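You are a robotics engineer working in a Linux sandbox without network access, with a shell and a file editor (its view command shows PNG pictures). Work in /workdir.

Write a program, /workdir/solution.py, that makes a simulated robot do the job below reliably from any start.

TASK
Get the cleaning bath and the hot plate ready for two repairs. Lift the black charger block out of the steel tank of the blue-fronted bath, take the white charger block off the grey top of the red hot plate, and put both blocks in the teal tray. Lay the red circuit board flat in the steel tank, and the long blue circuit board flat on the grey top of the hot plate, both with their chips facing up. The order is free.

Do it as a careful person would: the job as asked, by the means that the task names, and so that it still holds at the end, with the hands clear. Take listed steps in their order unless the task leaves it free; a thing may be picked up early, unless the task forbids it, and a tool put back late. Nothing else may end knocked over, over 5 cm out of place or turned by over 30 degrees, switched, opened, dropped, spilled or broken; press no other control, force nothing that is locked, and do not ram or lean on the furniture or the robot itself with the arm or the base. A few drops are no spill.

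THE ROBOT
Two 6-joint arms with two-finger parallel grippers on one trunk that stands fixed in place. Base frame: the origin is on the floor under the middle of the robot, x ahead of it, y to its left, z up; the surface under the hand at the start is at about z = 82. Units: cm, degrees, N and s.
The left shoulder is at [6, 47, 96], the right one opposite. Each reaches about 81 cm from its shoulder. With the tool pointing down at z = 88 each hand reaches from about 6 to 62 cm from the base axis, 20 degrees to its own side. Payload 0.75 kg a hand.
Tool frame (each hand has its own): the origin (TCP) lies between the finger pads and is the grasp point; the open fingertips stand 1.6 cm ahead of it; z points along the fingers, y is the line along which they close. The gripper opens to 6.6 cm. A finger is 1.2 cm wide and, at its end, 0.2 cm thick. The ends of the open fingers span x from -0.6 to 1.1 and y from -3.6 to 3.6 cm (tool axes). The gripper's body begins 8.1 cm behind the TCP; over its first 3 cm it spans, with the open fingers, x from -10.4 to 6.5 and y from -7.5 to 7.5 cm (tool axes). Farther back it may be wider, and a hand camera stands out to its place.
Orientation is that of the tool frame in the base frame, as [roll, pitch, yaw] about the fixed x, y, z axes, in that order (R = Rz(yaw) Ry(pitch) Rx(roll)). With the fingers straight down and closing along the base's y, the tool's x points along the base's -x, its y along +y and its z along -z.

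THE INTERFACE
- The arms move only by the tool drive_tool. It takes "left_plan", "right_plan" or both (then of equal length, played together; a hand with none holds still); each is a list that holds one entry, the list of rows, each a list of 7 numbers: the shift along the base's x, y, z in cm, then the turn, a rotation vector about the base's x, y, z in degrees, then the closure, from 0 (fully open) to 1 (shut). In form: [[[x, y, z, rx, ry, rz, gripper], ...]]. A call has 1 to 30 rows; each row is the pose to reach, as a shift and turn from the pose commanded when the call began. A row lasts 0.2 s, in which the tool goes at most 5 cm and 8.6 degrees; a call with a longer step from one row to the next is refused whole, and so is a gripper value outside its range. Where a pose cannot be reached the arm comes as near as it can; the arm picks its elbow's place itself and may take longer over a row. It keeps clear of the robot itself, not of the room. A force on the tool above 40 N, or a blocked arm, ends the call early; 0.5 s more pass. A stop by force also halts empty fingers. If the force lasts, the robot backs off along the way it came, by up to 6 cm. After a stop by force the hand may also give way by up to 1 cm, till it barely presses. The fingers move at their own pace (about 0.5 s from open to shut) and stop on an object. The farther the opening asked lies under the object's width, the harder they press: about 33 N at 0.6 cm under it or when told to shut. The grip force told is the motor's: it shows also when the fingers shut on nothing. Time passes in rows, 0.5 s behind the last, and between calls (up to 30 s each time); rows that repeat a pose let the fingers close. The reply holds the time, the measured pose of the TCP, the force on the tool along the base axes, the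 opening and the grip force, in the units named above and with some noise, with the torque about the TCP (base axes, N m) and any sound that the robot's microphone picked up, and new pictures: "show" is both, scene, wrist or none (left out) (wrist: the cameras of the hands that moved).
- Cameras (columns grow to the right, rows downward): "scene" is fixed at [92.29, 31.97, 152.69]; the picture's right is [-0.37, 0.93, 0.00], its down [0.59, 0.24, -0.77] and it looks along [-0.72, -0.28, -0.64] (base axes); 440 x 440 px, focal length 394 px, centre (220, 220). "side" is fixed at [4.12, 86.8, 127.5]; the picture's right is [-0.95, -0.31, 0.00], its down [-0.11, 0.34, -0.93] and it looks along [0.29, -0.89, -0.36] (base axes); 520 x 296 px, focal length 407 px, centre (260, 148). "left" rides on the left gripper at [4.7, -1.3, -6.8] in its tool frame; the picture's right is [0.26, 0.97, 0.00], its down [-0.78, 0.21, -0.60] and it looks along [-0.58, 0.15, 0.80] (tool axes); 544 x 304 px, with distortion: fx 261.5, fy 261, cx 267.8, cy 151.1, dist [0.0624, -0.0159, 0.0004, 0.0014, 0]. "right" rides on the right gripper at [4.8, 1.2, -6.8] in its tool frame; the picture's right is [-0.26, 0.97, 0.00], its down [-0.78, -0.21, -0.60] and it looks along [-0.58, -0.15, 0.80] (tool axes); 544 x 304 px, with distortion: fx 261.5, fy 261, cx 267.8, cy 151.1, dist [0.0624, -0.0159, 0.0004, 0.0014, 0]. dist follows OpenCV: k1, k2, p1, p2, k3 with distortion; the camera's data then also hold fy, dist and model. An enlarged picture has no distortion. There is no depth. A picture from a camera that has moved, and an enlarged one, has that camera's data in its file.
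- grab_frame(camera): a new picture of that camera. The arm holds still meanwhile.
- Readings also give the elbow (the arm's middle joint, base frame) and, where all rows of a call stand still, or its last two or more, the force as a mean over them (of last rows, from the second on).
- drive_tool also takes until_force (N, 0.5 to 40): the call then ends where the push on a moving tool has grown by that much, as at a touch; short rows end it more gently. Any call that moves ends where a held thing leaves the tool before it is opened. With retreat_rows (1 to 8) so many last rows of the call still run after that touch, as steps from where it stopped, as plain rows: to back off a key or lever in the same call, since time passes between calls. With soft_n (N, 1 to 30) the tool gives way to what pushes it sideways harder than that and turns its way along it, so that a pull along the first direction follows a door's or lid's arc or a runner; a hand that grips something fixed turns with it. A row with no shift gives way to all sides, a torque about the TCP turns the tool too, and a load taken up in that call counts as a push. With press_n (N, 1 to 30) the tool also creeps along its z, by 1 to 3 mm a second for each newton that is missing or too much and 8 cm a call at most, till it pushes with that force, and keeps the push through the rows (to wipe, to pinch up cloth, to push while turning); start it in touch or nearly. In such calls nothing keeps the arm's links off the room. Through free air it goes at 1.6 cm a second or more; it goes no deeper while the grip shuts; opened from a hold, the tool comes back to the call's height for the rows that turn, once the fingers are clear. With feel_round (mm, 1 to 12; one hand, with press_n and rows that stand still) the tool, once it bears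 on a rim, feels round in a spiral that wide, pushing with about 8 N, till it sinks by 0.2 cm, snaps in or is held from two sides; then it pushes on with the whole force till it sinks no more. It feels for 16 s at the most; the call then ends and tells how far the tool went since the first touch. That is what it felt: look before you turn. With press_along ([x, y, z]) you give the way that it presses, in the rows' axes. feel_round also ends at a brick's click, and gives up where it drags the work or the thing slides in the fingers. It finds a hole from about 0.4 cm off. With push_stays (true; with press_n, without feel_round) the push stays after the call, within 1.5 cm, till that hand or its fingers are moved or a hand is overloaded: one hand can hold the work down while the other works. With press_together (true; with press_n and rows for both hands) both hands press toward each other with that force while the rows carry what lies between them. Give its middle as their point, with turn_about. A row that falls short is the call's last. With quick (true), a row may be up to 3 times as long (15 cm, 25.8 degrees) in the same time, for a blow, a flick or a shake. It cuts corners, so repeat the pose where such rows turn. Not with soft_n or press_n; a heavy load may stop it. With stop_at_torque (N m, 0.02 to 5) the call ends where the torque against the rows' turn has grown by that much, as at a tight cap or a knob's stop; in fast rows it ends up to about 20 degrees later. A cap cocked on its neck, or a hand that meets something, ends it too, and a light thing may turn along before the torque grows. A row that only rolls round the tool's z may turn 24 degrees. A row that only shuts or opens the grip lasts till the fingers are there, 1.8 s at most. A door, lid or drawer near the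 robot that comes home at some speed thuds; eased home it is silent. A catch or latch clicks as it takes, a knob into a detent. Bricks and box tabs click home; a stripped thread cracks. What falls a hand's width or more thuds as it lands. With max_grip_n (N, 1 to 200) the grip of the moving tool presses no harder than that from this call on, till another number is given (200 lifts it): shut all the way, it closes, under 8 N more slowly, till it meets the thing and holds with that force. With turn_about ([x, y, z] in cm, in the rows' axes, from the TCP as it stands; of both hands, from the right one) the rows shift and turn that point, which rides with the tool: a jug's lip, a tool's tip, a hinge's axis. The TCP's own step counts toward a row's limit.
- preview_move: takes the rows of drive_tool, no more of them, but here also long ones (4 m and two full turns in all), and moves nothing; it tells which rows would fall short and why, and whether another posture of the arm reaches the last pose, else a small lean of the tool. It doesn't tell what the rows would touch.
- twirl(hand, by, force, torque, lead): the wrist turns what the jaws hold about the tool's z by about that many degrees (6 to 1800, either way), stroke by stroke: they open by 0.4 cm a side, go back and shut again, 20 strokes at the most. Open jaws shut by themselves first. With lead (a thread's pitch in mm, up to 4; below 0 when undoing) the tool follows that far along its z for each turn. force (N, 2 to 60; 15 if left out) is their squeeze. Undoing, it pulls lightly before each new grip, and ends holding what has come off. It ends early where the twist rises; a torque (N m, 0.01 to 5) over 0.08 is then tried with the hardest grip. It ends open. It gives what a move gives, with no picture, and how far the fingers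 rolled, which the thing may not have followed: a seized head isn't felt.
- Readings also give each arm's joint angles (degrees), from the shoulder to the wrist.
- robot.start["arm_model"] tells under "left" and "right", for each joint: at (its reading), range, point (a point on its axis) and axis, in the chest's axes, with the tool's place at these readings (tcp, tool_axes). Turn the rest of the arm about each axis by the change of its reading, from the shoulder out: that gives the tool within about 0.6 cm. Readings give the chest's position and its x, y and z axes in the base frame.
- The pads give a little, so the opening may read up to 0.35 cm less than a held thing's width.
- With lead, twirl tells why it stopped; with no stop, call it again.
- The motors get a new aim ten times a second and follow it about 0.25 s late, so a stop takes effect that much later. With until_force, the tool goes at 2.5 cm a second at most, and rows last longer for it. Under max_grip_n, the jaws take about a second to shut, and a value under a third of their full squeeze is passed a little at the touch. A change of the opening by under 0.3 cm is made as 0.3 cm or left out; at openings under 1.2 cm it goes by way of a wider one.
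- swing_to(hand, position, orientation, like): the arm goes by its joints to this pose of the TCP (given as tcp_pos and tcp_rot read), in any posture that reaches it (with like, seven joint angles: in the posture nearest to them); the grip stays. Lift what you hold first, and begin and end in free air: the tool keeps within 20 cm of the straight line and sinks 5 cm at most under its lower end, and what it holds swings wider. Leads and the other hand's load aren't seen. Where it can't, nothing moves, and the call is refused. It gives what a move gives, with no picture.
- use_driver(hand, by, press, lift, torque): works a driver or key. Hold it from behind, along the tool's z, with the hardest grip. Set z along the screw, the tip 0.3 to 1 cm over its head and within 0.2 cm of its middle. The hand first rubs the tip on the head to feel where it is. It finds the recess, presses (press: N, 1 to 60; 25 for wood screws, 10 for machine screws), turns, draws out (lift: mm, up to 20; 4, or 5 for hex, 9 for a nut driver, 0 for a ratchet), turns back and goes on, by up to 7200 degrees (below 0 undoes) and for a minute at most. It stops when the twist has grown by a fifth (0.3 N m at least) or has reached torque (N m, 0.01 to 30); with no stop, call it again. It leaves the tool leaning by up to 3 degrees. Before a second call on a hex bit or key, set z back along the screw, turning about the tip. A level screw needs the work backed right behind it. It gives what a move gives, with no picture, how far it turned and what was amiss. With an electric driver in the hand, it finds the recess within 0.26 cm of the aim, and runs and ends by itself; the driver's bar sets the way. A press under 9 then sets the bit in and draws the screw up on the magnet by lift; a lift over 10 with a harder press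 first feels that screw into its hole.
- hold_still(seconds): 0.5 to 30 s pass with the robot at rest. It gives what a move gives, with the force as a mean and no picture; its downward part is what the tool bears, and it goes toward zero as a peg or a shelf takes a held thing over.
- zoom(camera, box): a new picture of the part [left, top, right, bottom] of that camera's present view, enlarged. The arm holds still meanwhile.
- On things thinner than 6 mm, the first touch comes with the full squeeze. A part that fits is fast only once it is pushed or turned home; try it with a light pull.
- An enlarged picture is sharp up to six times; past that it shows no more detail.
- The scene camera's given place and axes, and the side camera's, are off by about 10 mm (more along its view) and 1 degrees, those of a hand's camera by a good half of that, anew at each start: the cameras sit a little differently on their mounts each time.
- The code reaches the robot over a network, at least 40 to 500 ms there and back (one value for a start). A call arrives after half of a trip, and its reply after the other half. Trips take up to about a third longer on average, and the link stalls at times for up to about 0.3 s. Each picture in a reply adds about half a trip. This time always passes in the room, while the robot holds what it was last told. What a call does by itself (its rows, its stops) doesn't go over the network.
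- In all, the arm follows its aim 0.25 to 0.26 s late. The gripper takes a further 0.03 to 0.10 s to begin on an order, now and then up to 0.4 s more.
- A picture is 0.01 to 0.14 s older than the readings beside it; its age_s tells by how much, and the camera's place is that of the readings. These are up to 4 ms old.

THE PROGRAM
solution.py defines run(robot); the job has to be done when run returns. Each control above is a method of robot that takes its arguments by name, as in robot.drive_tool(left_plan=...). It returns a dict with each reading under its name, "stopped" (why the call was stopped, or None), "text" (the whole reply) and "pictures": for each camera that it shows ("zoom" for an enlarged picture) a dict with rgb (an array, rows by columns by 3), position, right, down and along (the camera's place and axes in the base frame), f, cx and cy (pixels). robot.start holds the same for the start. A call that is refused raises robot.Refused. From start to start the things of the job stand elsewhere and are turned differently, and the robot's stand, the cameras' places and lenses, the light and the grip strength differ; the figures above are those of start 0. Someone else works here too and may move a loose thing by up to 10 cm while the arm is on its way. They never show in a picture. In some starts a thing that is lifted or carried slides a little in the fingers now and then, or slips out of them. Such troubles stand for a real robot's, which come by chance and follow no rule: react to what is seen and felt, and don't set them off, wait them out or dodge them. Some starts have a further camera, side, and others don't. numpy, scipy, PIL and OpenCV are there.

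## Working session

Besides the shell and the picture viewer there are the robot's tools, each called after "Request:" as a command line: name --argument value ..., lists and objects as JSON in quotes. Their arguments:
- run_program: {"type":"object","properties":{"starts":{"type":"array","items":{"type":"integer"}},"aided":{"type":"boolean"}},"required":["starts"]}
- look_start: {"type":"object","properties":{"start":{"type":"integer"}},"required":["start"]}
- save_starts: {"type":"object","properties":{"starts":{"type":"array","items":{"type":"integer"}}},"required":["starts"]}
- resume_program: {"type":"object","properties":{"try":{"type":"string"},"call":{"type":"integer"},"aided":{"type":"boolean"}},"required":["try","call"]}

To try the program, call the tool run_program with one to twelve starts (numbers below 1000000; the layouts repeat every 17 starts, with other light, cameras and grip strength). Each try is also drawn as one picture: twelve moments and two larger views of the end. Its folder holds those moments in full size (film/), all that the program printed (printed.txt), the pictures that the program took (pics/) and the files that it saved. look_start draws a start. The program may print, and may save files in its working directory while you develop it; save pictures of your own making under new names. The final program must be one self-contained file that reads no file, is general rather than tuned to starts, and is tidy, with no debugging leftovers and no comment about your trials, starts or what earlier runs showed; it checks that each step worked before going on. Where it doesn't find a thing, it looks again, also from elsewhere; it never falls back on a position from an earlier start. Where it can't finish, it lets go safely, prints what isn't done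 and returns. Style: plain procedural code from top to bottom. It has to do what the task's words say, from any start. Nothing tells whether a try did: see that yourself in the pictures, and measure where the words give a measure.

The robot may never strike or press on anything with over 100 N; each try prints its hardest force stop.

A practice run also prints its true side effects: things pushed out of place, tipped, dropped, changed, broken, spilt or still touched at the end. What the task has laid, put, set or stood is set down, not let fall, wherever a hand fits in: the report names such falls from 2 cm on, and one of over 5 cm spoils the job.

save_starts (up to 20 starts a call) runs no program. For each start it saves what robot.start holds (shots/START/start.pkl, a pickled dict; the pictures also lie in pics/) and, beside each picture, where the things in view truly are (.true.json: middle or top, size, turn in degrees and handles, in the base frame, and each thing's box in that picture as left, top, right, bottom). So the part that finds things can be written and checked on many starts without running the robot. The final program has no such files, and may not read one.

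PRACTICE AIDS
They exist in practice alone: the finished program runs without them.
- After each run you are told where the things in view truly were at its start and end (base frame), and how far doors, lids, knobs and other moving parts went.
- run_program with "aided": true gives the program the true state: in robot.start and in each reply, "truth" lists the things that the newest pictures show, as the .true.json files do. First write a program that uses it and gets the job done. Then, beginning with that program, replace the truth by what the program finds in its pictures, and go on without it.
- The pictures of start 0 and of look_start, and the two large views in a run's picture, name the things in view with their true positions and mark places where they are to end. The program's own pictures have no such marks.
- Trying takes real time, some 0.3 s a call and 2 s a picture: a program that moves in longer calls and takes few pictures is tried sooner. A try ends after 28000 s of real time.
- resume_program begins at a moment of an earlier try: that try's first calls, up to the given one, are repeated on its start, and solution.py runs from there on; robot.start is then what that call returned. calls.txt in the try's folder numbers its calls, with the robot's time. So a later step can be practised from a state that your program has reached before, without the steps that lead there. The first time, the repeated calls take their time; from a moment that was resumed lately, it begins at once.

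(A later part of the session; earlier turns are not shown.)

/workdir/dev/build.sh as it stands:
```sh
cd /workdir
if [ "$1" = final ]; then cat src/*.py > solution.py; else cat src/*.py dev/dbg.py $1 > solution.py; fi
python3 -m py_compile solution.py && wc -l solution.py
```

```bash
cd /workdir; cat src/c_find.py
```

```text
# ---------------------------------------------------------------- the things

def outline(length, width, height, shown=0, count=8):
    """Points along a level rectangle, as rows (x, y, z, edge direction, normal of the face that shows them).

    They are always in sight (shown 0), only from outside (1), or only from inside (-1).
    """
    rows = []
    for yaw, reach, run in ((0, length, width), (90, width, length), (180, length, width), (270, width, length)):
        out, along = spin(yaw)[:2, :2].T
        rows += [[*(out * reach / 2 + along * run * part), height, yaw + 90, *(shown * out)]
                 for part in np.linspace(-0.38, 0.38, count)]
    return np.array(rows)


def area(xs, ys, zs, normal=(0, 0)):
    """Rows like those of outline for a grid of points."""
    return np.array([[x, y, z, 0, *normal] for x in xs for y in ys for z in zs], float)


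def walls(length, width, thickness, top):
    x, y = (length - thickness) / 2, (width - thickness) / 2
    return [block for side in (-1, 1) for block in ((side * x, 0, thickness, width, top), (0, side * y, length, thickness, top))]


def make_shape(size, blocks, edges, patches, sure, marks=()):
    """How a thing looks as it stands.

    blocks   the room it takes, as (x, y, length, width, top)
    edges    where it shows edges
    patches  (points, tint, share of them that must have it)
    sure     the likeness from which a match counts
    marks    (points, tint) that speak for it
    """
    points = [[x + u * length, y + v * width, z] for x, y, length, width, top in blocks
              for u in np.linspace(-0.5, 0.5, 7) for v in np.linspace(-0.5, 0.5, 5) for z in (0, top)]
    return dict(size=np.array(size), blocks=np.array(blocks, float), points=np.array(points), edges=np.vstack(edges),
                patches=patches, sure=sure, marks=marks)


def make_thing(name, *shapes, yaws=180, floor=None):
    """What is known of a thing; its pose, once found, is that of the middle of its underside.

    shapes   how it looks upright, and then how it may look after a fall
    yaws     how far it may be turned either way
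    floor    length, width and height of the surface that takes other things
    """
    return SimpleNamespace(name=name, shapes=shapes, **shapes[0], upright=True, yaws=yaws, floor=floor, pose=None, goal=None,
                           rise=0.0, laid=False, slides=0, doubted=[], blocked=[])


def charger_shape(length, width, height, body, sure, marks=()):
    """A charger's prongs lie along its x, or point up when it stands on its end."""
    top = area(np.multiply((-0.31, -0.19, 0.19, 0.31), length), np.multiply((-0.28, 0, 0.28), width), [height])
    blocks, patches = [(0, 0, length, width, height)], [(top, body, 0.6)]
    edges = [outline(length - 0.1, width - 0.1, height - 0.2), outline(length - 0.1, width - 0.1, 0.2, 1)]
    if height < length:
        blocks.append((0, 0, 7.4, 2.2, height / 2 + 0.3))
        patches = [(top, body, 0.75), (top, "plain", 0.7)]
    if height < width:
        edges.append(area(np.linspace(3.1, 4.0, 5), (-0.9, 0.9), [1.3]))
    return make_shape((length, width, height), blocks, edges, patches, sure, marks)


def make_charger(name, body, ink):
    lettering = [(area([0], np.linspace(-0.9, 0.9, 7), [2.6]), ink)]
    prongs = [(area((-0.95, 0.95), [0], (5.4, 5.7, 6.0)), ink)] if body == "pale" else []
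    return make_thing(name, charger_shape(5.2, 4.0, 2.6, body, 0.55, lettering), charger_shape(5.2, 4.0, 2.6, body, 0.5),
                      charger_shape(5.2, 2.6, 4.0, body, 0.55), charger_shape(4.0, 2.6, 5.2, body, 0.6, prongs))


def make_board(name, colour):
    """A board shows its colour between the chips on its face, and a grey shield there on its back."""
    size = 9.6, 4.6, 0.5
    border = np.vstack([area(np.linspace(-3.6, 1.6, 6), (-1.9, 1.9), [0.16]), area([-3.4], (-1, 0, 1), [0.16])])
    middle = np.vstack([area([-1.4], (0.3, 1.2), [0.16]), area([0], (-1.3, 1.3), [0.16]), area([1.4], (-1.2, 0, 1.2), [0.16])])
    label = area((2.5, 3.5), (-1.2, -0.2, 0.8), [0.16]), "lighter"
    return make_thing(name, *(
        make_shape(size, [(0, 0, *size)], [outline(9.6, 4.6, 0.16, count=10)], [(border, colour, 0.7), (middle, tint, 0.6)], sure, marks)
        for tint, sure, marks in ((colour, 0.68, [label]), ("grey", 0.6, []))))


def make_things():
    things = SimpleNamespace(
        black=make_charger("black charger", "dark", "lighter"), white=make_charger("white charger", "pale", "darker"),
        red=make_board("red board", "red"), blue=make_board("blue board", "blue"),
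        tray=make_thing("tray", make_shape(
            (13.0, 20.0, 2.6), walls(13, 20, 0.5, 2.6),
            [outline(13, 20, 2.6, -1), outline(12.6, 19.6, 2.6, 1, 4), outline(12.6, 19.6, 0.1, 1)],
            [(outline(12.2, 19.2, 2.5), "teal", 0.97), (outline(8, 14, 0.3), "teal", 0.3)], 0.55),
            yaws=90, floor=(13.0, 20.0, 0.4)),
        bath=make_thing("bath", make_shape(
            (17.5, 21.5, 14.6), walls(17.5, 21.5, 2.3, 14.6) + [(0, 0, 17.5, 21.5, 9.2), (-9.7, 0, 2.4, 19, 6.5)],
            [outline(17.5, 21.5, 14.3), outline(13.9, 17.7, 14.3), outline(12.4, 16.4, 9.2, -1), outline(17.3, 21.3, 0.9, 1)],
            [(outline(16, 20, 14.4), "grey", 0.7)], 0.36, [(area([-8.8], np.linspace(-8, 8, 9), (2.5, 4.5, 6.5), (-1, 0)), "blue")]),
            yaws=42, floor=(13.2, 17.2, 9.2)),
        plate=make_thing("hot plate", make_shape(
            (18.0, 17.0, 9.2), [(0, 0, 18, 17, 7.4), (0, 0, 16.4, 15.4, 9.2), (-10, 0, 2.6, 16, 5.5)],
            [outline(16.4, 15.4, 9.2, -1), outline(16.4, 15.4, 8.4, 1), outline(18, 17, 0.6, 1)],
            [(outline(13, 12, 9.2), "grey", 0.7), (outline(17.6, 16.6, 7.1, 1), "red", 0.3)], 0.42),
            yaws=42, floor=(16.4, 15.4, 9.2)))
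    things.black.goal = things.white.goal = things.tray
    things.red.goal, things.blue.goal = things.bath, things.plate
    return things


def is_board(thing):
    return thing.size[2] < 1


def within(holder, points, margin=0.0):
    return np.all(abs(local(holder.pose, points)[..., :2]) < np.array(holder.floor[:2]) / 2 - margin, axis=-1)


def ground(things, points):
    """The height of the surface that a small thing would lie on at each point."""
    heights = np.full(np.shape(points)[:-1], BENCH)
    for holder in (things.tray, things.bath, things.plate):
        if holder.pose:
            heights = np.where(within(holder, points), BENCH + holder.floor[2], heights)
    return heights


def settle(things, thing, match):
    """Note where a thing has been found; what lies in it has come along."""
    for other in vars(things).values():
        if thing.floor and thing.pose and other.goal and other.pose and within(thing, other.pose[0]):
            other.pose = joined(match.pose, relative(thing.pose, other.pose))
    thing.pose, thing.rise = match.pose, max(match.rise, 0.0)


# ---------------------------------------------------------------- finding things in pictures

def tints(rgb, bright, scale):
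    """Where a top view has each tint."""
    red, green, blue = cv2.split(cv2.GaussianBlur(rgb.clip(0), (0, 0), 1.2) + 4)
    level = np.log(green + 20)
    fine, middling, coarse = (cv2.GaussianBlur(level, (0, 0), width * scale) for width in (0.1, 0.25, 0.7))
    grey = np.maximum.reduce([red, green, blue]) < 1.4 * np.minimum.reduce([red, green, blue])
    return dict(red=(red > 1.3 * green) & (red > 1.3 * blue), blue=(blue > 1.15 * green) & (blue > 1.3 * red),
                teal=(green > 1.35 * red) & (blue < 1.3 * green) & (blue > 0.75 * green), grey=grey,
                dark=green < 0.42 * bright, pale=grey & (green > 0.6 * bright),
                plain=cv2.morphologyEx(fine, cv2.MORPH_GRADIENT, np.ones((5, 5))) < 0.12,
                lighter=((middling - coarse) / 0.05).clip(-1, 1), darker=((coarse - middling) / 0.035).clip(-1, 1))


def edge_field(rgb, blur):
    """Edges as complex numbers: twice their direction, and a size of 1 along the middle of a clear one."""
    level = cv2.GaussianBlur(np.log(rgb.clip(0) + 20), (0, 0), blur)
    down, across = np.gradient(level * blur, axis=(0, 1))
    power, cosine, sine = (cv2.GaussianBlur(part.mean(2), (0, 0), 0.6 * blur) for part in
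                           (down ** 2 + across ** 2, down ** 2 - across ** 2, -2 * down * across))
    return (cosine + 1j * sine) / (cv2.dilate(power, np.ones([int(4 * blur) | 1] * 2)) + 0.012 ** 2)


def make_plan(view, thing, spots):
    """The view as from straight above, at the height of the thing's top, with its tints and edges."""
    radius = np.linalg.norm(thing.size[:2]) / 2
    scale = max(36 / radius, 4.0)
    middle = (spots.max(0) + spots.min(0)) / 2 + thing.size[2] * UP
    points = middle + grid(np.ptp(spots, axis=0)[:2] + 2 * (1.3 * radius + thing.size[2]), scale)
    rgb, clear = top_view(view, points)
    return SimpleNamespace(
        camera=view.pose[0], corner=points[0, 0], scale=scale,
        clear=cv2.erode(clear.astype(np.uint8), np.ones((5, 5)), borderValue=0) > 0,
        layers=dict(tints(rgb, np.percentile(view.rgb[..., 1], 92), scale),
                    rough=edge_field(rgb, radius * scale / 14), sharp=edge_field(rgb, 1.4)))


def read_off(plans, layer, rows, spots, yaw):
    """For a thing at each spot: the sum of a layer over its points, how many are seen, and how many should be."""
    axes, sums = spin(yaw), np.zeros((3, len(spots)))
    normals = rows[:, 4:] @ axes[:2, :2].T
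    for plan in plans:
        x, y, z = (np.float32(plan.camera[i] - spots[:, i, None]) - np.float32(rows[:, :3] @ axes[i]) for i in range(3))
        shown = x * normals[:, 0] + y * normals[:, 1] >= 0
        stretch = plan.scale * (plan.camera[2] - plan.corner[2]) / z
        column, row = ((plan.scale * (plan.camera[i] - plan.corner[i]) + 0.5 - offset * stretch)
                       .astype(int).clip(0, plan.clear.shape[1 - i] - 1) for i, offset in enumerate((x, y)))
        seen, values = shown & plan.clear[row, column], plan.layers[layer][row, column]
        if np.iscomplexobj(values):
            values = (values * np.exp(-2j * np.radians(rows[:, 3] + yaw))).real
        sums += (values * seen).sum(1), seen.sum(1), shown.sum(1)
    return sums


def likeness(plans, layer, thing, spots, yaw):
    """How much the views look like the thing at each spot, and what share of its edges they show."""
    total, seen, shown = read_off(plans, layer, thing.edges, spots, yaw)
    score = total / (0.7 * seen + 0.3 * shown)
    for rows, tint in thing.marks:
        score += 0.2 * read_off(plans, tint, rows, spots, yaw)[0] / len(rows) / len(plans)
    for rows, tint, share in thing.patches:
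        total, count, _ = read_off(plans, tint, rows, spots, yaw)
        score *= np.minimum((total + 1) / (share * count + 1), 1)
    return score, seen / shown


def find(views, things, thing, centre, reach, yaws=None):
    """The best match for a thing within reach of centre, turned by one of the yaws.

    In a single view it may seem to stand a little above or below the ground, as the camera's height is not known exactly.
    """
    radius = np.linalg.norm(thing.size[:2]) / 2
    everywhere = grid([2 * reach] * 2, 12 / radius).reshape(-1, 3) + centre
    everywhere[:, 2] = ground(things, everywhere) if thing.goal else BENCH
    everywhere = everywhere[everywhere[:, 0] < BACK]
    yaws = np.arange(-thing.yaws, thing.yaws, 6) if yaws is None else yaws
    rises = np.arange(-1.2, 1.7, 0.4) if len(views) == 1 else np.zeros(1)
    best = SimpleNamespace(score=0.0, share=0.0, pose=None, rise=0.0)
    for height in np.unique(everywhere[:, 2]):
        spots = everywhere[everywhere[:, 2] == height]
        plans = [make_plan(view, thing, spots) for view in views]
        rows, tint, _ = thing.patches[0]
        total, seen, shown = read_off(plans, tint, rows, spots, 0)
        spots = spots[(total >= 0.25 * seen) & (seen >= 0.2 * shown)]
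        scores = np.array([likeness(plans, "rough", thing, spots, yaw)[0] for yaw in yaws])
        for _ in range(6 if len(spots) else 0):
            turned, index = np.unravel_index(scores.argmax(), scores.shape)
            scores[np.ix_(abs(wrap(yaws - yaws[turned])) < 15, np.linalg.norm(spots - spots[index], axis=1) < radius / 6.5)] = -1
            sight = plans[0].camera - spots[index]
            near = (grid([radius / 4] * 2, plans[0].scale)[..., None, :] + spots[index] + np.outer(rises, sight / sight[2])).reshape(-1, 3)
            for yaw in yaws[turned] + np.arange(-6, 7):
                score, share = likeness(plans, "sharp", thing, near, yaw)
                score -= 0.7 / radius ** 2 * abs(near[:, 2] - height)
                top = score.argmax()
                if score[top] > best.score:
                    best = SimpleNamespace(score=score[top], share=share[top], rise=near[top, 2] - height,
                                           pose=(np.r_[near[top, :2], height], spin(yaw)))
    return best


def recognise(view, things, thing, centre, reach):
    """The best match for a thing near centre: upright if that is plain, or else in whichever shape fits best."""
    matches = []
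    for shape in thing.shapes:
        match = find([view], things, SimpleNamespace(**{**vars(thing), **shape}), centre, reach)
        match.shape, match.merit, match.upright = shape, match.score / shape["sure"], not matches
        matches.append(match)
        if matches[0].merit > 1.15:
            break
    return max(matches, key=lambda match: match.merit)


def changed_spots(before, now, things):
    """The spots of the bench, clear of the appliances, where two pictures of the fixed camera differ most."""
    points = grid((34, 100), 4) + [40, 0, BENCH + 1.5]
    ratio = np.log((top_view(now, points)[0].clip(0) + 20) / (top_view(before, points)[0].clip(0) + 20))
    change = abs(cv2.GaussianBlur(ratio - np.median(ratio, (0, 1)), (0, 0), 1.5)).max(2)
    change = cv2.GaussianBlur(np.minimum(change, 0.3), (0, 0), 6)
    sight = now.pose[0] - points
    in_sight = ground(things, points + 9 * sight / sight[..., 2:]) < BENCH + 5
    peaks = (change == cv2.dilate(change, np.ones((31, 31)))) & (change > 0.06) & in_sight
    return list(points[peaks][np.argsort(-change[peaks])[:3]])
```

```bash
cd /workdir; cat src/d_board.py
```

```text
def find_rings(view, pose, leeway):
    """The pixels of a board's four gold rings near where the pose has them, and how well each matches."""
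    scale = 30
    radius = np.linalg.norm(grid((0.75, 0.75), scale), axis=-1)
    ring = cv2.GaussianBlur(((radius > 0.12) & (radius < 0.26)).astype(np.float32), (0, 0), 1.5)
    patch = grid([2 * leeway + 0.8] * 2, scale)
    pixels, scores = [], []
    for centre in BOARD_RINGS:
        rgb, clear = top_view(view, placed(pose, patch + centre))
        gold = np.minimum(rgb[..., 0], rgb[..., 1]) - 0.6 * rgb[..., 2]
        strength, likeness = (cv2.matchTemplate(gold, ring, way) for way in (cv2.TM_CCOEFF, cv2.TM_CCOEFF_NORMED))
        likeness *= cv2.matchTemplate(1 - clear.astype(np.float32), (radius < 0.3).astype(np.float32), cv2.TM_CCORR) < 0.5
        merit = (strength * likeness.clip(0) ** 2)[1:-1, 1:-1]
        row, column = np.add(np.unravel_index(merit.argmax(), merit.shape), 1)
        fine = [np.clip(0.5 * (a - c) / min(a - 2 * b + c, -1e-6), -1, 1) for a, b, c in
                (strength[row, column - 1:column + 2], strength[row - 1:row + 2, column])]
        offset = (np.add([column, row], fine) - len(strength) // 2) / scale
        pixels.append(project(view, placed(pose, centre + [*offset, 0.0])))
        scores.append(likeness[row, column])
    return np.array(pixels), np.array(scores)


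def fit_board(view, pose):
    """The full pose of a board from its four rings, or None if they do not bear it out."""
    for leeway in (0.7, 0.25):
        pixels, scores = find_rings(view, pose, leeway)
        if scores.min() < 0.4:
            return None
        start = pose
        fit = least_squares(lambda change: np.r_[(project(view, placed(nudged(start, change), BOARD_RINGS)) - pixels).ravel(),
                                                 0.01 * change[3:5]], np.zeros(6))
        pose = nudged(start, fit.x)
    return pose if abs(fit.fun[:8]).max() < 0.35 else None


def fit_flaws(hand, sightings):
    """Work out the arm's flaws from sightings of one level board; tells how far the worst of them is off."""
    spread = np.r_[[2.5] * 6, [0.4] * 3, [0.7] * 3, 0.3]
    noise = np.array([0.2, 0.2, 0.15, 0.5, 0.5, 0.3])
    effects = [flaw_effects(hand, reading) for reading, _ in sightings]
    last = joined(corrected(hand, sightings[-1][0]), sightings[-1][1])

    def misses(values):
        board = np.r_[values[13:15], BENCH], spin(values[15])
        return np.concatenate([(difference(joined(board, inverse(seen)), reading) - effect @ values[:13]) / noise
                               for (reading, seen), effect in zip(sightings, effects)] + [values[:13] / spread])

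    fit = least_squares(misses, np.r_[hand.flaws, last[0][:2], heading(last[1])], loss="soft_l1", f_scale=2.0)
    hand.flaws = fit.x[:13]
    return abs(fit.fun[:-13]).max()
```

```bash
cd /workdir; cat src/e_plan.py
```

```text
# ---------------------------------------------------------------- keeping clear

def hand_points(opening):
    """Points on the fingers, the gripper's body and the wrist, in the hand's frame."""
    fingers = [[x, side * (opening / 2 + 0.22 + 0.43 * height), -height] for height in np.arange(0, 9.7, 0.8)
               for side in (-1, 1) for x in np.linspace(-0.5 - 0.35 * height, 0.5 + 0.21 * height, 3)]
    half = [(6.5, 0), (6.5, 3), (5, 5.5), (3.5, 7.5), (1, 7.5), (-1.5, 7.5), (-4.5, 7.5), (-6.5, 6), (-8.5, 5), (-10.4, 3.5), (-10.4, 1)]
    body = [[x, side * y, -height] for x, y in half for side in (-1, 1) for height in (8.6 if x > 6 else 9.7, 11.5, 13.5)]
    wrist = [spin(yaw) @ [5.0, 0, -height] for yaw in range(0, 360, 45) for height in (16, 19, 22, 25)]
    return np.array(fingers + body + wrist)


def obstacles(things, without, above):
    """The blocks of all other known things that stand higher than a level, as rows (x, y, length, width, top, yaw)."""
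    rows = [[*placed(thing.pose, [x, y, 0])[:2], length, width, thing.pose[0][2] + top, np.radians(heading(thing.pose[1]))]
            for thing in vars(things).values() if thing.pose and thing is not without
            for x, y, length, width, top in thing.blocks]
    return np.array([row for row in rows + [[0, 0, 999, 999, BENCH, 0]] if row[4] > above + 0.2]).reshape(-1, 6)


def clearance(points, blocks):
    x, y, length, width, top, yaw = blocks.T[..., None]
    dx, dy = points[:, 0] - x, points[:, 1] - y
    gaps = np.maximum(abs(dx * np.cos(yaw) + dy * np.sin(yaw)) - length / 2, abs(dy * np.cos(yaw) - dx * np.sin(yaw)) - width / 2)
    return np.maximum(gaps, points[:, 2] - top).min(initial=99.0)


def strain(hand, pose, room):
    """The cost of a pose of the hand that has this much room around it; endless if it cannot be taken."""
    spare = spare_reach(hand, pose)
    if spare < 1 or room < 0.35:
        return np.inf
    return 2 * max(2.2 - room, 0) ** 2 + 0.15 * max(5 - spare, 0) ** 2 + abs(wrist_roll(hand, pose)) / 150


def route(hand, things, end, room=3.4):
    """The way over everything to a pose, or to as near above it as leaves this much room."""
    points = hand_points(hand.opening)
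    if hand.load:
        points = np.vstack([points, local(hand.grip, hand.load.points)])
    blocks = obstacles(things, hand.load, 0)
    poses = [hand.wish] + way(hand, hand.wish, end, 3.0)
    needed = np.array([pose[0][2] + next(lift for lift in np.arange(0, 99, 0.5) if clearance(placed(raised(pose, lift), points), blocks) > room)
                       for pose in poses])
    arch = maximum_filter1d(np.minimum(np.maximum.accumulate(needed), np.maximum.accumulate(needed[::-1])[::-1]), 3)
    steps = np.arange(len(poses))
    heights = (arch - 2.8 * abs(steps - steps[:, None])).max(1)
    return [raised(pose, height - pose[0][2]) for pose, height in zip(poses + [end], [*heights, needed[-1]])]


def travel(hand, things, end):
    move(hand, route(hand, things, end))


def descend(hand, pose):
    """Come down to a pose in short steps, which the hand can follow closely."""
    while hand.wish[0][2] > pose[0][2] + 3.5:
        steer(hand, raised(pose, hand.wish[0][2] - pose[0][2] - 2.5))
    steer(hand, pose)


def touch_down(hand, steps, push):
    """Sink by steps until the hand bears on something and lags behind its command; then ease off to a lag of push."""
    slack, lag = hand_pose(hand)[0][2] - hand.aim[0][2], 0.0
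    for step in steps:
        drive(hand, way(hand, hand.aim, raised(hand.aim, -step), 0.31))
        lag = hand_pose(hand)[0][2] - hand.aim[0][2] - slack
        if lag > 0.45 and hand.reply[hand.name + "_force"][2] > 8.5:
            break
    drive(hand, [raised(hand.aim, lag - push)])
    hand.wish = np.r_[hand.wish[0][:2], hand_pose(hand)[0][2]], hand.wish[1]


# ---------------------------------------------------------------- looking around

def look_at(hand, things, spot, angle, distance, slant=0.44):
    """Take a picture of a spot, with the hand turned by an angle from its plain way of facing it."""
    offset = [4.7 - slant * (distance + 8.4), 0, distance]
    poses = [(spot - axes @ offset, axes) for axes in
             (hand_axes(bearing(hand, spot) + part * angle, lean) for part in (1, 0.5, 0) for lean in (0, 10, 20, 30))]
    pose = next((pose for pose in poses if spare_reach(hand, pose) > 1), None)
    if pose is None:
        return None
    travel(hand, things, raised(pose, 1.5))
    move(hand, [raised(hand.wish, -1.5)], 1.0)
    return look(hand)


def park(hand, things):
    travel(hand, things, (np.array([22.0, 36.0 * hand.side, 110.0]), hand_axes(0)))


def survey(hand, things, skew):
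    """Pictures of the hand's half of the bench from high up, with the hand turned by skew."""
    views = []
    move(hand, [raised(hand.wish, max(108 - hand.wish[0][2], 0))])
    for x, y, z, yaw in ((22, 36, 112, 0), (22, 29, 114, 0), (22, 22, 112, 0), (20, 8, 106, 0), (34, 20, 106, -80)):
        pose = np.array([x, y * hand.side, z], float), hand_axes((yaw + skew) * hand.side)
        travel(hand, things, raised(pose, 1.5))
        move(hand, [pose], 1.0)
        views.append(look(hand))
    return views


def calibrate(hand, things, views):
    """Learn where the hand and its camera truly are, from the fingertips and from views of the nearest board."""
    if find_mount(hand, views) < 0.6:
        raise Trouble(f"the {hand.name} camera does not show its fingertips")
    middle = np.array([36.0, 15.0 * hand.side, BENCH])
    matches = [(find([put_right(hand, view)], things, board, middle, 26), board) for view in views[2:] for board in (things.red, things.blue)]
    matches = [(match, board) for match, board in matches if match.pose]
    if not matches:
        raise Trouble(f"the {hand.name} camera sees no circuit board")
    match, board = max(matches, key=lambda pair: min(pair[0].score, 0.8) + 0.003 * hand.side * pair[0].pose[0][1])
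    spot, sightings = match.pose[0], []
    for angle in (30, 80, -30, -80, 0, 55, -55, 110, -110, 15, -15):
        view = look_at(hand, things, spot, angle * hand.side, 19.5)
        match = view and find([view], things, board, spot, 14)
        if match and match.score > 0.8 * board.sure:
            pose = fit_board(view, match.pose)
            spot = match.pose[0]
            if pose:
                sightings.append((view.reading, relative(corrected(hand, view.reading), pose)))
                while fit_flaws(hand, sightings) > 4.5 and len(sightings) > 1:
                    sightings.pop(0)
                spot = np.r_[joined(corrected(hand, view.reading), sightings[-1][1])[0][:2], BENCH]
                board.pose = spot, match.pose[1]
        if len(sightings) == 4:
            break
    if len(sightings) < 2:
        raise Trouble(f"the {hand.name} camera could not be set on the {board.name}")


def find_appliance(hand, things, views):
    """Find the appliance on the hand's half of the bench."""
    views, middle = [put_right(hand, view) for view in views[:3]], np.array([40.0, 28.0 * hand.side, BENCH])
    choices = [thing for thing in (things.bath, things.plate) if not thing.pose]
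    for count, angle in enumerate((0, -70, 50, -35, 25, 80, -100)):
        match, thing = max(((find(views, things, thing, middle, 18), thing) for thing in choices), key=lambda pair: pair[0].score)
        if count >= 3 and match.score > thing.sure:
            thing.pose = match.pose
            return thing
        spot = match.pose[0] + thing.size[2] * UP if match.pose else middle + 12 * UP
        views += filter(None, [look_at(hand, things, spot, angle * hand.side, 17, 0.6)])
    raise Trouble(f"the {hand.name} camera finds no appliance")


def overview(robot):
    return make_view(robot.grab_frame(camera="scene")["pictures"]["scene"])


def seek(hand, things, thing, spots, reach, needed):
    """Look for a thing around each spot, and from other sides at what seems like it; tells whether it is found.

    Unless it is plainly upright, two views must agree on it with the needed merit.
    """
    hints = []
    for angle in np.resize((0, 60, -60, 25, -100, 100, -25), len(spots) + 4):
        if not spots:
            break
        spot = spots.pop(0)
        spot = np.r_[spot[:2], ground(things, spot) if thing.goal else BENCH]
        view = look_at(hand, things, spot + thing.size[2] * UP, angle * hand.side, *((11, 0.46) if thing.goal else (20, 0.52)))
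        match = view and recognise(view, things, thing, spot, reach)
        if not match or match.merit < 0.7:
            continue
        earlier = [hint for hint in hints if np.linalg.norm(match.pose[0] - hint.pose[0]) < 2.5]
        agreed = match.merit > needed and any(hint.shape is match.shape and hint.merit > needed - 0.1 for hint in earlier)
        if (agreed or match.upright and match.merit > max(needed, 1)) and match.share > (0.75 if thing.goal else 0.6):
            vars(thing).update(match.shape, upright=match.upright)
            settle(things, thing, match)
            return True
        if len(earlier) < 2 + (match.merit > needed):
            hints.append(match)
            spots.insert(0, match.pose[0])
    return False


def locate(hand, things, thing, guess):
    """Find a loose thing: where it should be, else where the bench has changed, else anywhere in the hand's part of it."""
    place = thing.pose[0] if thing.pose else guess
    if seek(hand, things, thing, [place] * 3, *((14, 1.0) if thing.upright else (6, 0.8))):
        return
    park(hand, things)
    spots = [spot for spot in changed_spots(hand.overview, overview(hand.robot), things) for _ in range(3)]
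    sweep = [np.array([x, y * hand.side, BENCH]) for y in (10, -4, 22, 36, 48) for x in (30, 44)]
    if not (seek(hand, things, thing, spots, 6, 0.8) or seek(hand, things, thing, sweep * 2, 14, 1.1)):
        thing.pose = None if thing.goal else thing.pose
        raise Hopeless(f"the {thing.name} is nowhere to be seen")


def confirm(hand, things, thing):
    """Look from where the hand is: is the thing still within a finger's width of its known place?"""
    match = find([look(hand)], things, thing, thing.pose[0], 1.4, heading(thing.pose[1]) + np.array([-5, 5]))
    if match.share < 0.2 or match.score * (0.7 + 0.3 / match.share) < 0.8 * thing.sure:
        return False
    settle(things, thing, match)
    return True


# ---------------------------------------------------------------- choosing grips and places

def grips(hand, things, thing, pose):
    """The ways to take a thing that lies at a pose, cheapest first, as (cost, hand's pose in the thing's frame, opening)."""
    blocks, width = obstacles(things, thing, pose[0][2]), thing.size[1]
    leans, shifts, height = ((0, 8, -8), (0, 1, -1, 2, -2), 0.0) if is_board(thing) else ((0, 10, -10, 18, 25, 32), (0, 0.7, -0.7), 0.2)
    found = []
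    for opening in (OPEN, width + 1.1):
        points = hand_points(opening)
        for flip, lean, shift in product((0, 180), leans, shifts):
            grip = np.array([shift, 0, height]), hand_axes(flip, lean)
            at = joined(pose, grip)
            cost = strain(hand, at, clearance(placed(at, points), blocks)) + abs(lean) * (0.3 if is_board(thing) else 0.03)
            found.append((cost + 0.6 * abs(shift) + 0.8 * (OPEN - opening), grip, opening))
    return sorted((entry for entry in found if entry[0] < np.inf), key=lambda entry: entry[0])


def best_place(hand, things, thing, grip, limit=np.inf):
    """The cost and pose of the best place for a thing, so gripped, in its goal; the tray has a half for each hand."""
    holder = thing.goal
    level = BENCH + holder.floor[2]
    blocks = obstacles(things, thing, level)
    points = np.vstack([placed(grip, hand_points(thing.size[1] + 1.0)), thing.points])
    taken = wrist_roll(hand, joined(thing.pose, grip))
    home = np.array([0.0, 0.0 if is_board(thing) else 4.5 * hand.side])
    spots = [home] if is_board(thing) else np.array(list(product((-1.5, 0, 1.5), np.arange(-6, 6.1, 0.75))))
    best = limit, None
    for spot in sorted(spots, key=lambda spot: np.linalg.norm(spot - home)):
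        place = np.r_[placed(holder.pose, [*spot, 0])[:2], level]
        away = 0.6 * np.linalg.norm(spot - home) + sum(max(4 - 1.5 * np.linalg.norm(place - old), 0) for old in thing.blocked)
        for yaw in range(0, 360, 10) if away < best[0] else ():
            pose = place, spin(heading(holder.pose[1]) + yaw)
            at = joined(pose, grip)
            cost = away + abs(wrist_roll(hand, at) - taken) / 120
            if cost + strain(hand, at, 9) < best[0]:
                cost += strain(hand, at, clearance(placed(pose, points), blocks))
                best = min(best, (cost, pose), key=lambda entry: entry[0])
    return best


def best_grip(hand, things, thing, choices):
    """Of the ways to take a thing, the grip and opening that serve best to put it in its goal as well."""
    best = np.inf, *choices[0][1:]
    for cost, grip, opening in choices:
        if cost < best[0]:
            best = min(best, (cost + best_place(hand, things, thing, grip, best[0] - cost)[0] + 0.01, grip, opening), key=lambda entry: entry[0])
    return best


def best_prop(hand, things, thing):
    """The best pose for the board in the hand to lean in, with one end on the bench and the other on the tray's rim."""
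    tray, blocks = things.tray, obstacles(things, thing, BENCH)
    fingers, foot = hand_points(thing.size[1] + 1.1), thing.points[thing.points[:, 0] < -1]
    best = np.inf, None
    for side, part, flip in product((0, 90, 270), np.linspace(-1, 1, 9), (0, 180)):
        depth, length = tray.size[:2] if side == 0 else tray.size[1::-1]
        facing = spin(heading(tray.pose[1]) + side)
        slope = (tray.pose[0] + facing @ [-depth / 2 - 2.5, part * (length / 2 - 3.5), 1.7], facing @ turn([0, -20.5, 0]))
        pose = slope[0], slope[1] @ spin(flip)
        at = raised(pose, -1.5)[0], pose[1] @ hand.grip[1]
        if placed(slope, foot)[:, 0].min() > WORK_AREA[0] - 2:
            cost = strain(hand, at, clearance(np.vstack([placed(at, fingers), placed(slope, foot)]), blocks)) + 0.5 * part ** 2
            cost += np.linalg.norm(at[0] - hand.wish[0]) / 12 + abs(wrist_roll(hand, at) - wrist_roll(hand, hand.wish)) / 60
            best = min(best, (cost, pose), key=lambda entry: entry[0])
    return best[1]


def best_slide(hand, things, thing):
    """How to slide a thing to where the fingers have room: the cost, the fingertips' pose on it, and the shift."""
    level = thing.pose[0][2]
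    blocks, shut = obstacles(things, thing, level), hand_points(0.0)
    room = min(clearance(placed(thing.pose, thing.points), blocks) - 0.1, 0.8)
    best = np.inf, None, None
    for distance, direction in product((2, 3.5, 5, 7, 9, 12), range(0, 360, 30)):
        shift = spin(direction)[:, 0] * distance
        end = thing.pose[0] + shift, thing.pose[1]
        if (0.25 * distance > best[0] or abs(end[0][0] - np.mean(WORK_AREA)) > max(np.ptp(WORK_AREA) / 2, abs(thing.pose[0][0] - np.mean(WORK_AREA)))
                or np.any(ground(things, placed(end, thing.points)) != level)
                or any(clearance(placed(thing.pose, thing.points) + part * shift, blocks) < room for part in (0.25, 0.5, 0.75, 1))):
            continue
        cost = 0.25 * distance + min((entry[0] for entry in grips(hand, things, thing, end)), default=np.inf)
        for yaw, lean in product(range(0, 360, 30) if cost < best[0] else (), (0, 10, 20, 30)):
            press = thing.pose[0] + thing.size[2] * UP, hand_axes(yaw, lean)
            total = cost + 0.02 * lean + max(strain(hand, at, clearance(placed(at, shut), blocks))
                                             for at in (press, (press[0] + shift, press[1])))
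            best = min(best, (total, press, shift), key=lambda entry: entry[0])
    return best


# ---------------------------------------------------------------- handling the things

def come_to(hand, things, thing, grip, opening):
    """Bring the fingertips to just above their place on a thing; False if it seems to have moved meanwhile."""
    def over(height):
        place, axes = joined(raised(thing.pose, thing.rise), grip)
        return place + axes[:, 2] / axes[2, 2] * (height + thing.size[2] - grip[0][2]), axes

    found_again = any(np.linalg.norm(thing.pose[0] - spot) < 1.5 for spot in thing.doubted)
    travel(hand, things, over(7))
    for height in (4.5, 2.2):
        descend(hand, over(height))
        if not confirm(hand, things, thing) and not found_again:
            thing.doubted.append(thing.pose[0])
            return False
    set_opening(hand, opening)
    for height in (1.2, 0.4):
        descend(hand, over(height))
    return True


def back_off(hand):
    move(hand, [raised(hand.wish, 6)], 1.5)
    set_opening(hand, OPEN)


def holds(hand):
    return abs(gap(hand) - hand.load.size[1] + 0.12) < 0.35


def slide(hand, things, thing, press, shift):
    """Slide a thing along with the shut fingertips on its middle."""
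    if come_to(hand, things, thing, relative(thing.pose, press), 0.0):
        touch_down(hand, [0.9, 0.5, 0.5, 0.5], 0.9)
        drive(hand, way(hand, hand.aim, (hand.aim[0] + shift + unit(shift), hand.aim[1]), 0.4))
        hand.wish, thing.pose = (hand.wish[0] + shift, hand.wish[1]), (thing.pose[0] + shift, thing.pose[1])
        thing.slides += 1
        back_off(hand)


def squeeze(hand, thing):
    """Shut the fingers slowly on a thing; if they stick on the ground, the hand eases off until they slide."""
    opening = thing.size[1] - 1.0
    try:
        drive(hand, [hand.aim] * 7, [*np.linspace(hand.opening, opening, 6)[1:], opening, opening])
    except Trouble:
        set_opening(hand, opening)
    for _ in range(5):
        if gap(hand) > thing.size[1] + 0.05:
            drive(hand, [raised(hand.aim, 0.15)] * 2)
    if not holds(hand):
        raise Trouble(f"the fingers missed the {thing.name}")


def take(hand, things, thing):
    """Grip a thing, or else make it easier to grip; hand.load tells which."""
    choices = grips(hand, things, thing, thing.pose)
    cost = choices[0][0] if choices else np.inf
    if cost > (4 if is_board(thing) else 7) + 2 * thing.slides:
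        sliding, press, shift = best_slide(hand, things, thing)
        if sliding + 1 < cost:
            return slide(hand, things, thing, press, shift)
    if not choices:
        raise Hopeless(f"the {hand.name} hand has no way to take the {thing.name}")
    _, grip, opening = best_grip(hand, things, thing, choices)
    if not come_to(hand, things, thing, grip, opening):
        return
    if not is_board(thing):
        descend(hand, raised(joined(thing.pose, grip), thing.rise + 0.9))
    touch_down(hand, [1.1, 0.5, 0.5, 0.5], 0.4 if is_board(thing) else -0.2)
    hand.load, hand.grip, thing.laid = thing, grip, False
    squeeze(hand, thing)
    hand.grip = np.array([local(thing.pose, hand_pose(hand)[0])[0], *grip[0][1:]]), grip[1]
    if is_board(thing) and not in_goal(thing):
        take_deeper(hand, things, thing)


def take_deeper(hand, things, thing):
    """Lean a board, held by the very fingertips, on the tray's rim and grip it again well inside the fingers."""
    pose = best_prop(hand, things, thing)
    if pose is None:
        return
    if thing.pose[0][2] == BENCH:
        pose = raised(pose, hand.wish[0][2] - BENCH)
    at = joined(pose, hand.grip)
    try:
        move(hand, [raised(hand.wish, 0.6), *route(hand, things, raised(at, 1.2), 1.0)])
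        steer(hand, raised(at, 0.3))
    except Trouble:
        if holds(hand) or np.linalg.norm(hand.wish[0] - at[0]) > 2.5:
            raise
    set_opening(hand, thing.size[1] + 1.1)
    hand.grip = np.zeros(3), hand.grip[1]
    steer(hand, raised(joined(pose, hand.grip), -0.6))
    touch_down(hand, [1.1, 0.5, 0.5], -0.2)
    squeeze(hand, thing)


def carry(hand, things, pose):
    """Take the load in one sweep to a pose and lower it until it bears; tells how far above the pose that is."""
    at = joined(pose, hand.grip)
    low, steps = (0.9, [0.9, 0.6, 0.6, 0.6]) if is_board(hand.load) else (4.6, [1.1] + [0.7] * 8)
    if np.linalg.norm(at[0] - hand.wish[0]) < 1.5:
        path = [raised(at, low + 2), raised(at, low + 2.5)]
    else:
        path = route(hand, things, raised(at, low + 3.5), 3.4 if is_board(hand.load) else 5.2) + [raised(at, low + 3.5), raised(at, low + 1.7)]
    move(hand, [raised(hand.wish, 0.6), raised(hand.wish, 1.8), *path, raised(at, low + 0.6), raised(at, low)])
    hand.load.laid = is_board(hand.load)
    touch_down(hand, steps, 0.1)
    return hand.wish[0][2] - at[0][2]


def put(hand, things, thing):
    """Set the load down in its goal and let go.

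    A charger that bears early is tried in a second place; if it is the same there, it has slid low in the fingers.
    """
    for _ in range(2):
        pose = thing.pose if in_goal(thing) else best_place(hand, things, thing, hand.grip)[1]
        if pose is None:
            raise Trouble(f"the {hand.name} hand has no way to put the {thing.name} in the {thing.goal.name}")
        if carry(hand, things, pose) < 2.0 + thing.goal.rise:
            break
        if is_board(thing):
            raise Trouble(f"the {thing.name} met something on its way down")
        thing.blocked.append(pose[0])
    thing.laid = True
    let_go(hand, things)


def let_go(hand, things):
    thing, hand.load = hand.load, None
    place, axes = joined(hand_pose(hand), inverse(hand.grip))
    thing.pose = np.r_[place[:2], ground(things, place)], spin(heading(axes))
    set_opening(hand, thing.size[1] + 1.0)
    back_off(hand)


def free_hand(hand, things):
    """After a trouble: put back what the fingers still hold, open them and draw back."""
    if hand.load and holds(hand):
        carry(hand, things, hand.load.pose)
    if hand.load:
        let_go(hand, things)
    elif hand.opening < OPEN:
        back_off(hand)


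def in_goal(thing):
    return np.all(within(thing.goal, placed(thing.pose, thing.points), -0.3))


def deliver(hand, things, thing, guess):
    """Work on a thing until the camera shows it in its goal, where the hand has set it down; tells whether it does."""
    for _ in range(12):
        try:
            free_hand(hand, things)
            if thing.goal is things.tray or not thing.laid:
                locate(hand, things, things.tray, np.array([43.0, 4.0, BENCH]))
            locate(hand, things, thing, guess)
            if is_board(thing) and not thing.upright:
                raise Hopeless("it lies with its chips down")
            if thing.laid and in_goal(thing):
                return True
            take(hand, things, thing)
            if hand.load:
                put(hand, things, thing)
        except Trouble as trouble:
            print(f"{thing.name}: {trouble}")
            if isinstance(trouble, Hopeless):
                break
    return False


# ---------------------------------------------------------------- the job

def get_ready(hand, things):
    """Set the hand's camera right and find the appliance on its side; None if that fails from three sets of views."""
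    for skew in (0, -25, 20):
        try:
            views = survey(hand, things, skew)
            calibrate(hand, things, views)
            return find_appliance(hand, things, views)
        except Trouble as trouble:
            print(trouble)


def withdraw(hand, things):
    """Let go safely and take the hand out of the other's way."""
    for _ in range(3):
        try:
            free_hand(hand, things)
            return park(hand, things)
        except Trouble as trouble:
            print(trouble)


def run(robot):
    things = make_things()
    left, right = make_hand(robot, "left"), make_hand(robot, "right")
    jobs, done = [], {thing.name: False for thing in vars(things).values() if thing.goal}
    withdraw(right, things)
    for hand in (left, right):
        appliance = get_ready(hand, things)
        withdraw(hand, things)
        if appliance:
            jobs.insert(0, (hand, appliance, *((things.black, things.red) if appliance is things.bath else (things.white, things.blue))))

    # The first round does the work; the second sees that all has stayed put, and mends what has not.
    for hand, appliance, charger, board in jobs * 2:
        hand.overview = hand.overview or overview(robot)
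        done[charger.name] = deliver(hand, things, charger, appliance.pose[0])
        if not (charger.pose and within(appliance, charger.pose[0])):
            done[board.name] = deliver(hand, things, board, np.array([33.0, 10.0 * hand.side, BENCH]))
        withdraw(hand, things)

    for thing in vars(things).values():
        if thing.goal:
            print(f"{thing.name} to the {thing.goal.name}: {'done' if done[thing.name] else 'NOT DONE'}")
```

```bash
cd /workdir; sh dev/build.sh final; python3 -m pyflakes solution.py 2>/dev/null; grep -n "open(\|imwrite\|truth\|pickle" solution.py; cp solution.py dev/final_v5.py; rm -rf src_v5; cp -r src src_v5; ls runs | tail -30
```

```text
1163 solution.py
015_start118
015_start119
015_start120
015_start121
015_start122
015_start123
016_start200
016_start201
016_start202
016_start203
016_start204
016_start205
016_start206
016_start207
016_start208
016_start209
016_start210
016_start211
017_start300
017_start301
017_start302
017_start303
017_start304
017_start305
018_start310
018_start311
018_start312
018_start313
018_start314
018_start315
```

Request:
run_program --starts '[400,401,402,403,404,405,406,407,408,409,410,411]'

```text
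start 400: the program ran to its end; ended at 438 s after 269 calls; force stops 0; side effects: none; picture: runs/019_start400/film.png
truly, at the start (base frame, cm): wall charger middle [41.6, 33.1, 92.5], turned -92.0 degrees; job tray middle [46.0, 5.0, 83.2], turned 0.0 degrees; wall charger middle [48.7, -28.1, 92.5], turned 157.0 degrees; logic board middle [31.8, 9.8, 82.2], turned 136.0 degrees; ultrasonic bath tank top [41.7, 33.1, 91.2], turned -90.0 degrees; logic board middle [33.1, -14.8, 82.2], turned 120.0 degrees; preheater plate top [44.0, -29.0, 91.2], turned -90.0 degrees; preheater heat dial middle [34.0, -29.3, 85.6], turned to 0.0 degrees (shut 0.0, open 240.0); ultrasonic bath stop button middle [32.8, 25.4, 87.0], slid to -0.0 (shut 0.0, open 0.3); preheater middle [44.0, -29.0, 86.6], turned -90.0 degrees; ultrasonic bath start button middle [32.8, 29.0, 87.0], slid to -0.0 (shut 0.0, open 0.3); preheater power switch middle [34.6, -35.5, 86.0], turned to -12.0 degrees (shut -12.0, open 12.0); ultrasonic bath time dial middle [32.0, 34.0, 86.5], turned to 120.0 degrees (shut 0.0, open 240.0); ultrasonic bath middle [41.7, 33.1, 89.3], turned -90.0 degrees; tweezers middle [57.0, -18.0, 82.4], turned -80.0 degrees; mended lead right plug middle [58.0, -7.6, 82.6], turned -88.0 degrees
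truly, at the end (base frame, cm): wall charger middle [45.3, 10.1, 83.7], turned -139.0 degrees; job tray middle [46.0, 5.0, 83.2], turned 0.0 degrees; wall charger middle [45.9, 0.7, 83.7], turned 179.0 degrees; logic board middle [42.2, 33.0, 91.4], turned -90.0 degrees; ultrasonic bath tank top [41.7, 33.1, 91.2], turned -90.0 degrees; logic board middle [43.2, -29.3, 91.4], turned 90.0 degrees; preheater plate top [44.0, -29.0, 91.2], turned -90.0 degrees; ultrasonic bath time dial middle [32.0, 34.0, 86.5], turned to 120.0 degrees (shut 0.0, open 240.0); ultrasonic bath start button middle [32.8, 29.0, 87.0], slid to -0.0 (shut 0.0, open 0.3); preheater power switch middle [34.6, -35.5, 86.0], turned to -12.0 degrees (shut -12.0, open 12.0); ultrasonic bath stop button middle [32.8, 25.4, 87.0], slid to -0.0 (shut 0.0, open 0.3); preheater heat dial middle [34.0, -29.3, 85.6], turned to 0.0 degrees (shut 0.0, open 240.0); ultrasonic bath middle [41.7, 33.1, 89.3], turned -90.0 degrees; preheater middle [44.0, -29.0, 86.6], turned -90.0 degrees; ultrasonic bath cord middle [48.8, 43.0, 83.2]; ultrasonic bath plug middle [48.2, 52.0, 84.1], turned -87.0 degrees
truly, parts that move: preheater heat dial turns from 0 (shut) to 240 (open) degrees: 0 at the start, 0 to 0 on the way, 0 at the end; ultrasonic bath stop button slides from 0 (shut) to 3 (open) mm: -0 at the start, -0 to -0 on the way, -0 at the end; ultrasonic bath start button slides from 0 (shut) to 3 (open) mm: -0 at the start, -0 to -0 on the way, -0 at the end; preheater power switch turns from -12 (shut) to 12 (open) degrees: -12 at the start, -12 to -12 on the way, -12 at the end; ultrasonic bath time dial turns from 0 (shut) to 240 (open) degrees: 120 at the start, 120 to 120 on the way, 120 at the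 end; board holder screw knob turns from 0 (shut) to 630 (open) degrees: 0 at the start, 0 to 0 on the way, 0 at the end
black charger to the tray: done
white charger to the tray: done
red board to the bath: done
blue board to the hot plate: done

start 401: the program ran to its end; ended at 444 s after 270 calls; force stops 0; side effects: none; picture: runs/019_start401/film.png
truly, at the start (base frame, cm): wall charger middle [36.6, 33.1, 92.5], turned -92.0 degrees; job tray middle [41.0, 5.0, 83.2], turned 0.0 degrees; wall charger middle [41.3, -30.8, 92.5], turned -84.0 degrees; logic board middle [29.1, 4.5, 82.2], turned -25.0 degrees; ultrasonic bath tank top [36.7, 33.1, 91.2], turned -90.0 degrees; logic board middle [33.9, -16.2, 82.2], turned 93.0 degrees; preheater plate top [39.0, -29.0, 91.2], turned -90.0 degrees; preheater middle [39.0, -29.0, 86.6], turned -90.0 degrees; preheater heat dial middle [29.0, -29.3, 85.6], turned to 0.0 degrees (shut 0.0, open 240.0); ultrasonic bath stop button middle [27.8, 25.4, 87.0], slid to -0.0 (shut 0.0, open 0.3); preheater power switch middle [29.6, -35.5, 86.0], turned to -12.0 degrees (shut -12.0, open 12.0); tweezers middle [52.0, -18.0, 82.4], turned -80.0 degrees; ultrasonic bath start button middle [27.8, 29.0, 87.0], slid to -0.0 (shut 0.0, open 0.3); mended lead right plug middle [53.0, -7.6, 82.6], turned -88.0 degrees; mended lead right half middle [52.9, -1.3, 82.4]; pry tool middle [56.0, -18.9, 82.3], turned -94.0 degrees
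truly, at the end (base frame, cm): wall charger middle [41.6, 10.8, 83.7], turned -139.0 degrees; job tray middle [42.0, 5.9, 83.2], turned 0.0 degrees; wall charger middle [42.1, 2.2, 83.7], turned -40.0 degrees; logic board middle [37.1, 32.7, 91.4], turned 92.0 degrees; ultrasonic bath tank top [36.7, 33.1, 91.2], turned -90.0 degrees; logic board middle [38.0, -29.8, 91.4], turned 71.0 degrees; preheater plate top [39.0, -29.0, 91.2], turned -90.0 degrees; ultrasonic bath time dial middle [27.0, 34.0, 86.5], turned to 120.0 degrees (shut 0.0, open 240.0); preheater power switch middle [29.6, -35.5, 86.0], turned to -12.0 degrees (shut -12.0, open 12.0); ultrasonic bath start button middle [27.8, 29.0, 87.0], slid to -0.0 (shut 0.0, open 0.3); ultrasonic bath middle [36.7, 33.1, 89.3], turned -90.0 degrees; ultrasonic bath stop button middle [27.8, 25.4, 87.0], slid to -0.0 (shut 0.0, open 0.3); preheater heat dial middle [29.0, -29.3, 85.6], turned to 0.0 degrees (shut 0.0, open 240.0); preheater middle [39.0, -29.0, 86.6], turned -90.0 degrees; ultrasonic bath cord middle [43.8, 43.0, 83.2]; ultrasonic bath plug middle [43.2, 52.0, 84.1], turned -87.0 degrees
truly, parts that move: preheater heat dial turns from 0 (shut) to 240 (open) degrees: 0 at the start, 0 to 0 on the way, 0 at the end; ultrasonic bath stop button slides from 0 (shut) to 3 (open) mm: -0 at the start, -0 to -0 on the way, -0 at the end; preheater power switch turns from -12 (shut) to 12 (open) degrees: -12 at the start, -12 to -12 on the way, -12 at the end; ultrasonic bath start button slides from 0 (shut) to 3 (open) mm: -0 at the start, -0 to -0 on the way, -0 at the end; ultrasonic bath time dial turns from 0 (shut) to 240 (open) degrees: 120 at the start, 120 to 120 on the way, 120 at the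 end; board holder screw knob turns from 0 (shut) to 630 (open) degrees: 0 at the start, 0 to 0 on the way, 0 at the end
black charger to the tray: done
white charger to the tray: done
red board to the bath: done
blue board to the hot plate: done

start 402: the program ran to its end; ended at 407 s after 256 calls; force stops 1, the hardest at 40 N; side effects: none; picture: runs/019_start402/film.png
truly, at the start (base frame, cm): wall charger middle [36.6, 33.1, 92.5], turned -92.0 degrees; job tray middle [43.3, 6.3, 83.4], turned 179.0 degrees; wall charger middle [44.3, -31.2, 92.5], turned 165.0 degrees; logic board middle [28.2, 8.6, 82.2], turned -13.0 degrees; ultrasonic bath tank top [36.7, 33.0, 91.2], turned -90.0 degrees; logic board middle [29.6, -8.0, 82.2], turned -42.0 degrees; preheater plate top [39.0, -29.0, 91.2], turned -90.0 degrees; ultrasonic bath middle [36.8, 33.0, 89.3], turned -90.0 degrees; ultrasonic bath time dial middle [27.0, 34.0, 86.5], turned to 120.0 degrees (shut 0.0, open 240.0); mended lead left plug middle [52.0, 18.6, 82.6], turned -88.0 degrees; mended lead left half middle [52.1, 12.3, 82.4]; sleeved splice middle [52.5, 5.5, 82.6], turned -88.0 degrees; ultrasonic bath cord middle [43.9, 43.1, 83.3]; preheater heat dial middle [28.9, -29.3, 85.6], turned to 0.0 degrees (shut 0.0, open 240.0); preheater middle [39.0, -29.0, 86.6], turned -90.0 degrees; logic board middle [57.0, 36.0, 82.4], turned -95.0 degrees
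truly, at the end (base frame, cm): wall charger middle [43.6, 11.6, 83.8], turned -128.0 degrees; job tray middle [43.7, 5.9, 83.4], turned -179.0 degrees; wall charger middle [43.3, 1.8, 83.8], turned -180.0 degrees; logic board middle [36.8, 33.4, 91.4], turned 92.0 degrees; ultrasonic bath tank top [36.7, 33.1, 91.2], turned -90.0 degrees; logic board middle [38.0, -29.3, 91.4], turned -69.0 degrees; preheater plate top [39.0, -29.0, 91.2], turned -90.0 degrees; ultrasonic bath time dial middle [27.0, 34.0, 86.5], turned to 120.0 degrees (shut 0.0, open 240.0); preheater power switch middle [29.6, -35.5, 86.0], turned to -12.0 degrees (shut -12.0, open 12.0); ultrasonic bath middle [36.7, 33.1, 89.3], turned -90.0 degrees; preheater heat dial middle [28.9, -29.3, 85.6], turned to 0.0 degrees (shut 0.0, open 240.0); preheater middle [39.0, -29.0, 86.6], turned -90.0 degrees; ultrasonic bath cord middle [43.8, 43.0, 83.1]; ultrasonic bath plug middle [43.0, 52.0, 84.1], turned -87.0 degrees; preheater cord middle [51.1, -33.8, 83.7]; screwdriver middle [50.7, -37.2, 82.6], turned 0.0 degrees
truly, parts that move: ultrasonic bath time dial turns from 0 (shut) to 240 (open) degrees: 120 at the start, 120 to 120 on the way, 120 at the end; preheater heat dial turns from 0 (shut) to 240 (open) degrees: 0 at the start, 0 to 0 on the way, 0 at the end; preheater power switch turns from -12 (shut) to 12 (open) degrees: -12 at the start, -12 to -12 on the way, -12 at the end; ultrasonic bath start button slides from 0 (shut) to 3 (open) mm: -0 at the start, -0 to -0 on the way, -0 at the end; ultrasonic bath stop button slides from 0 (shut) to 3 (open) mm: -0 at the start, -0 to -0 on the way, -0 at the end; board holder screw knob turns from 0 (shut) to 630 (open) degrees: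 0 at the start, 0 to 0 on the way, 0 at the end; board holder jaw slides from 0 (shut) to 14 (open) mm: 0 at the start, 0 to 0 on the way, 0 at the end
black charger to the tray: done
white charger to the tray: done
red board to the bath: done
blue board to the hot plate: done

start 403: the program ran to its end; ended at 480 s after 274 calls; force stops 0; side effects: none; picture: runs/019_start403/film.png
truly, at the start (base frame, cm): wall charger middle [36.6, 33.1, 92.5], turned -92.0 degrees; job tray middle [42.2, 10.5, 83.4], turned -5.0 degrees; wall charger middle [39.5, -25.6, 92.5], turned 155.0 degrees; logic board middle [26.0, 2.6, 82.2], turned 3.0 degrees; ultrasonic bath tank top [36.7, 33.1, 91.2], turned -90.0 degrees; logic board middle [27.1, -12.5, 82.2], turned 100.0 degrees; preheater plate top [39.0, -29.0, 91.2], turned -90.0 degrees; ultrasonic bath middle [36.7, 33.1, 89.3], turned -90.0 degrees; mended lead left plug middle [52.0, 18.6, 82.6], turned -88.0 degrees; preheater middle [39.0, -29.0, 86.6], turned -90.0 degrees; preheater heat dial middle [29.0, -29.3, 85.6], turned to 0.0 degrees (shut 0.0, open 240.0); mended lead left half middle [52.1, 12.3, 82.4]; mended lead right plug middle [53.0, -7.6, 82.6], turned -88.0 degrees; sleeved splice middle [52.5, 5.5, 82.6], turned -88.0 degrees; tweezers middle [52.0, -18.0, 82.4], turned -80.0 degrees; mended lead right half middle [52.9, -1.3, 82.4]
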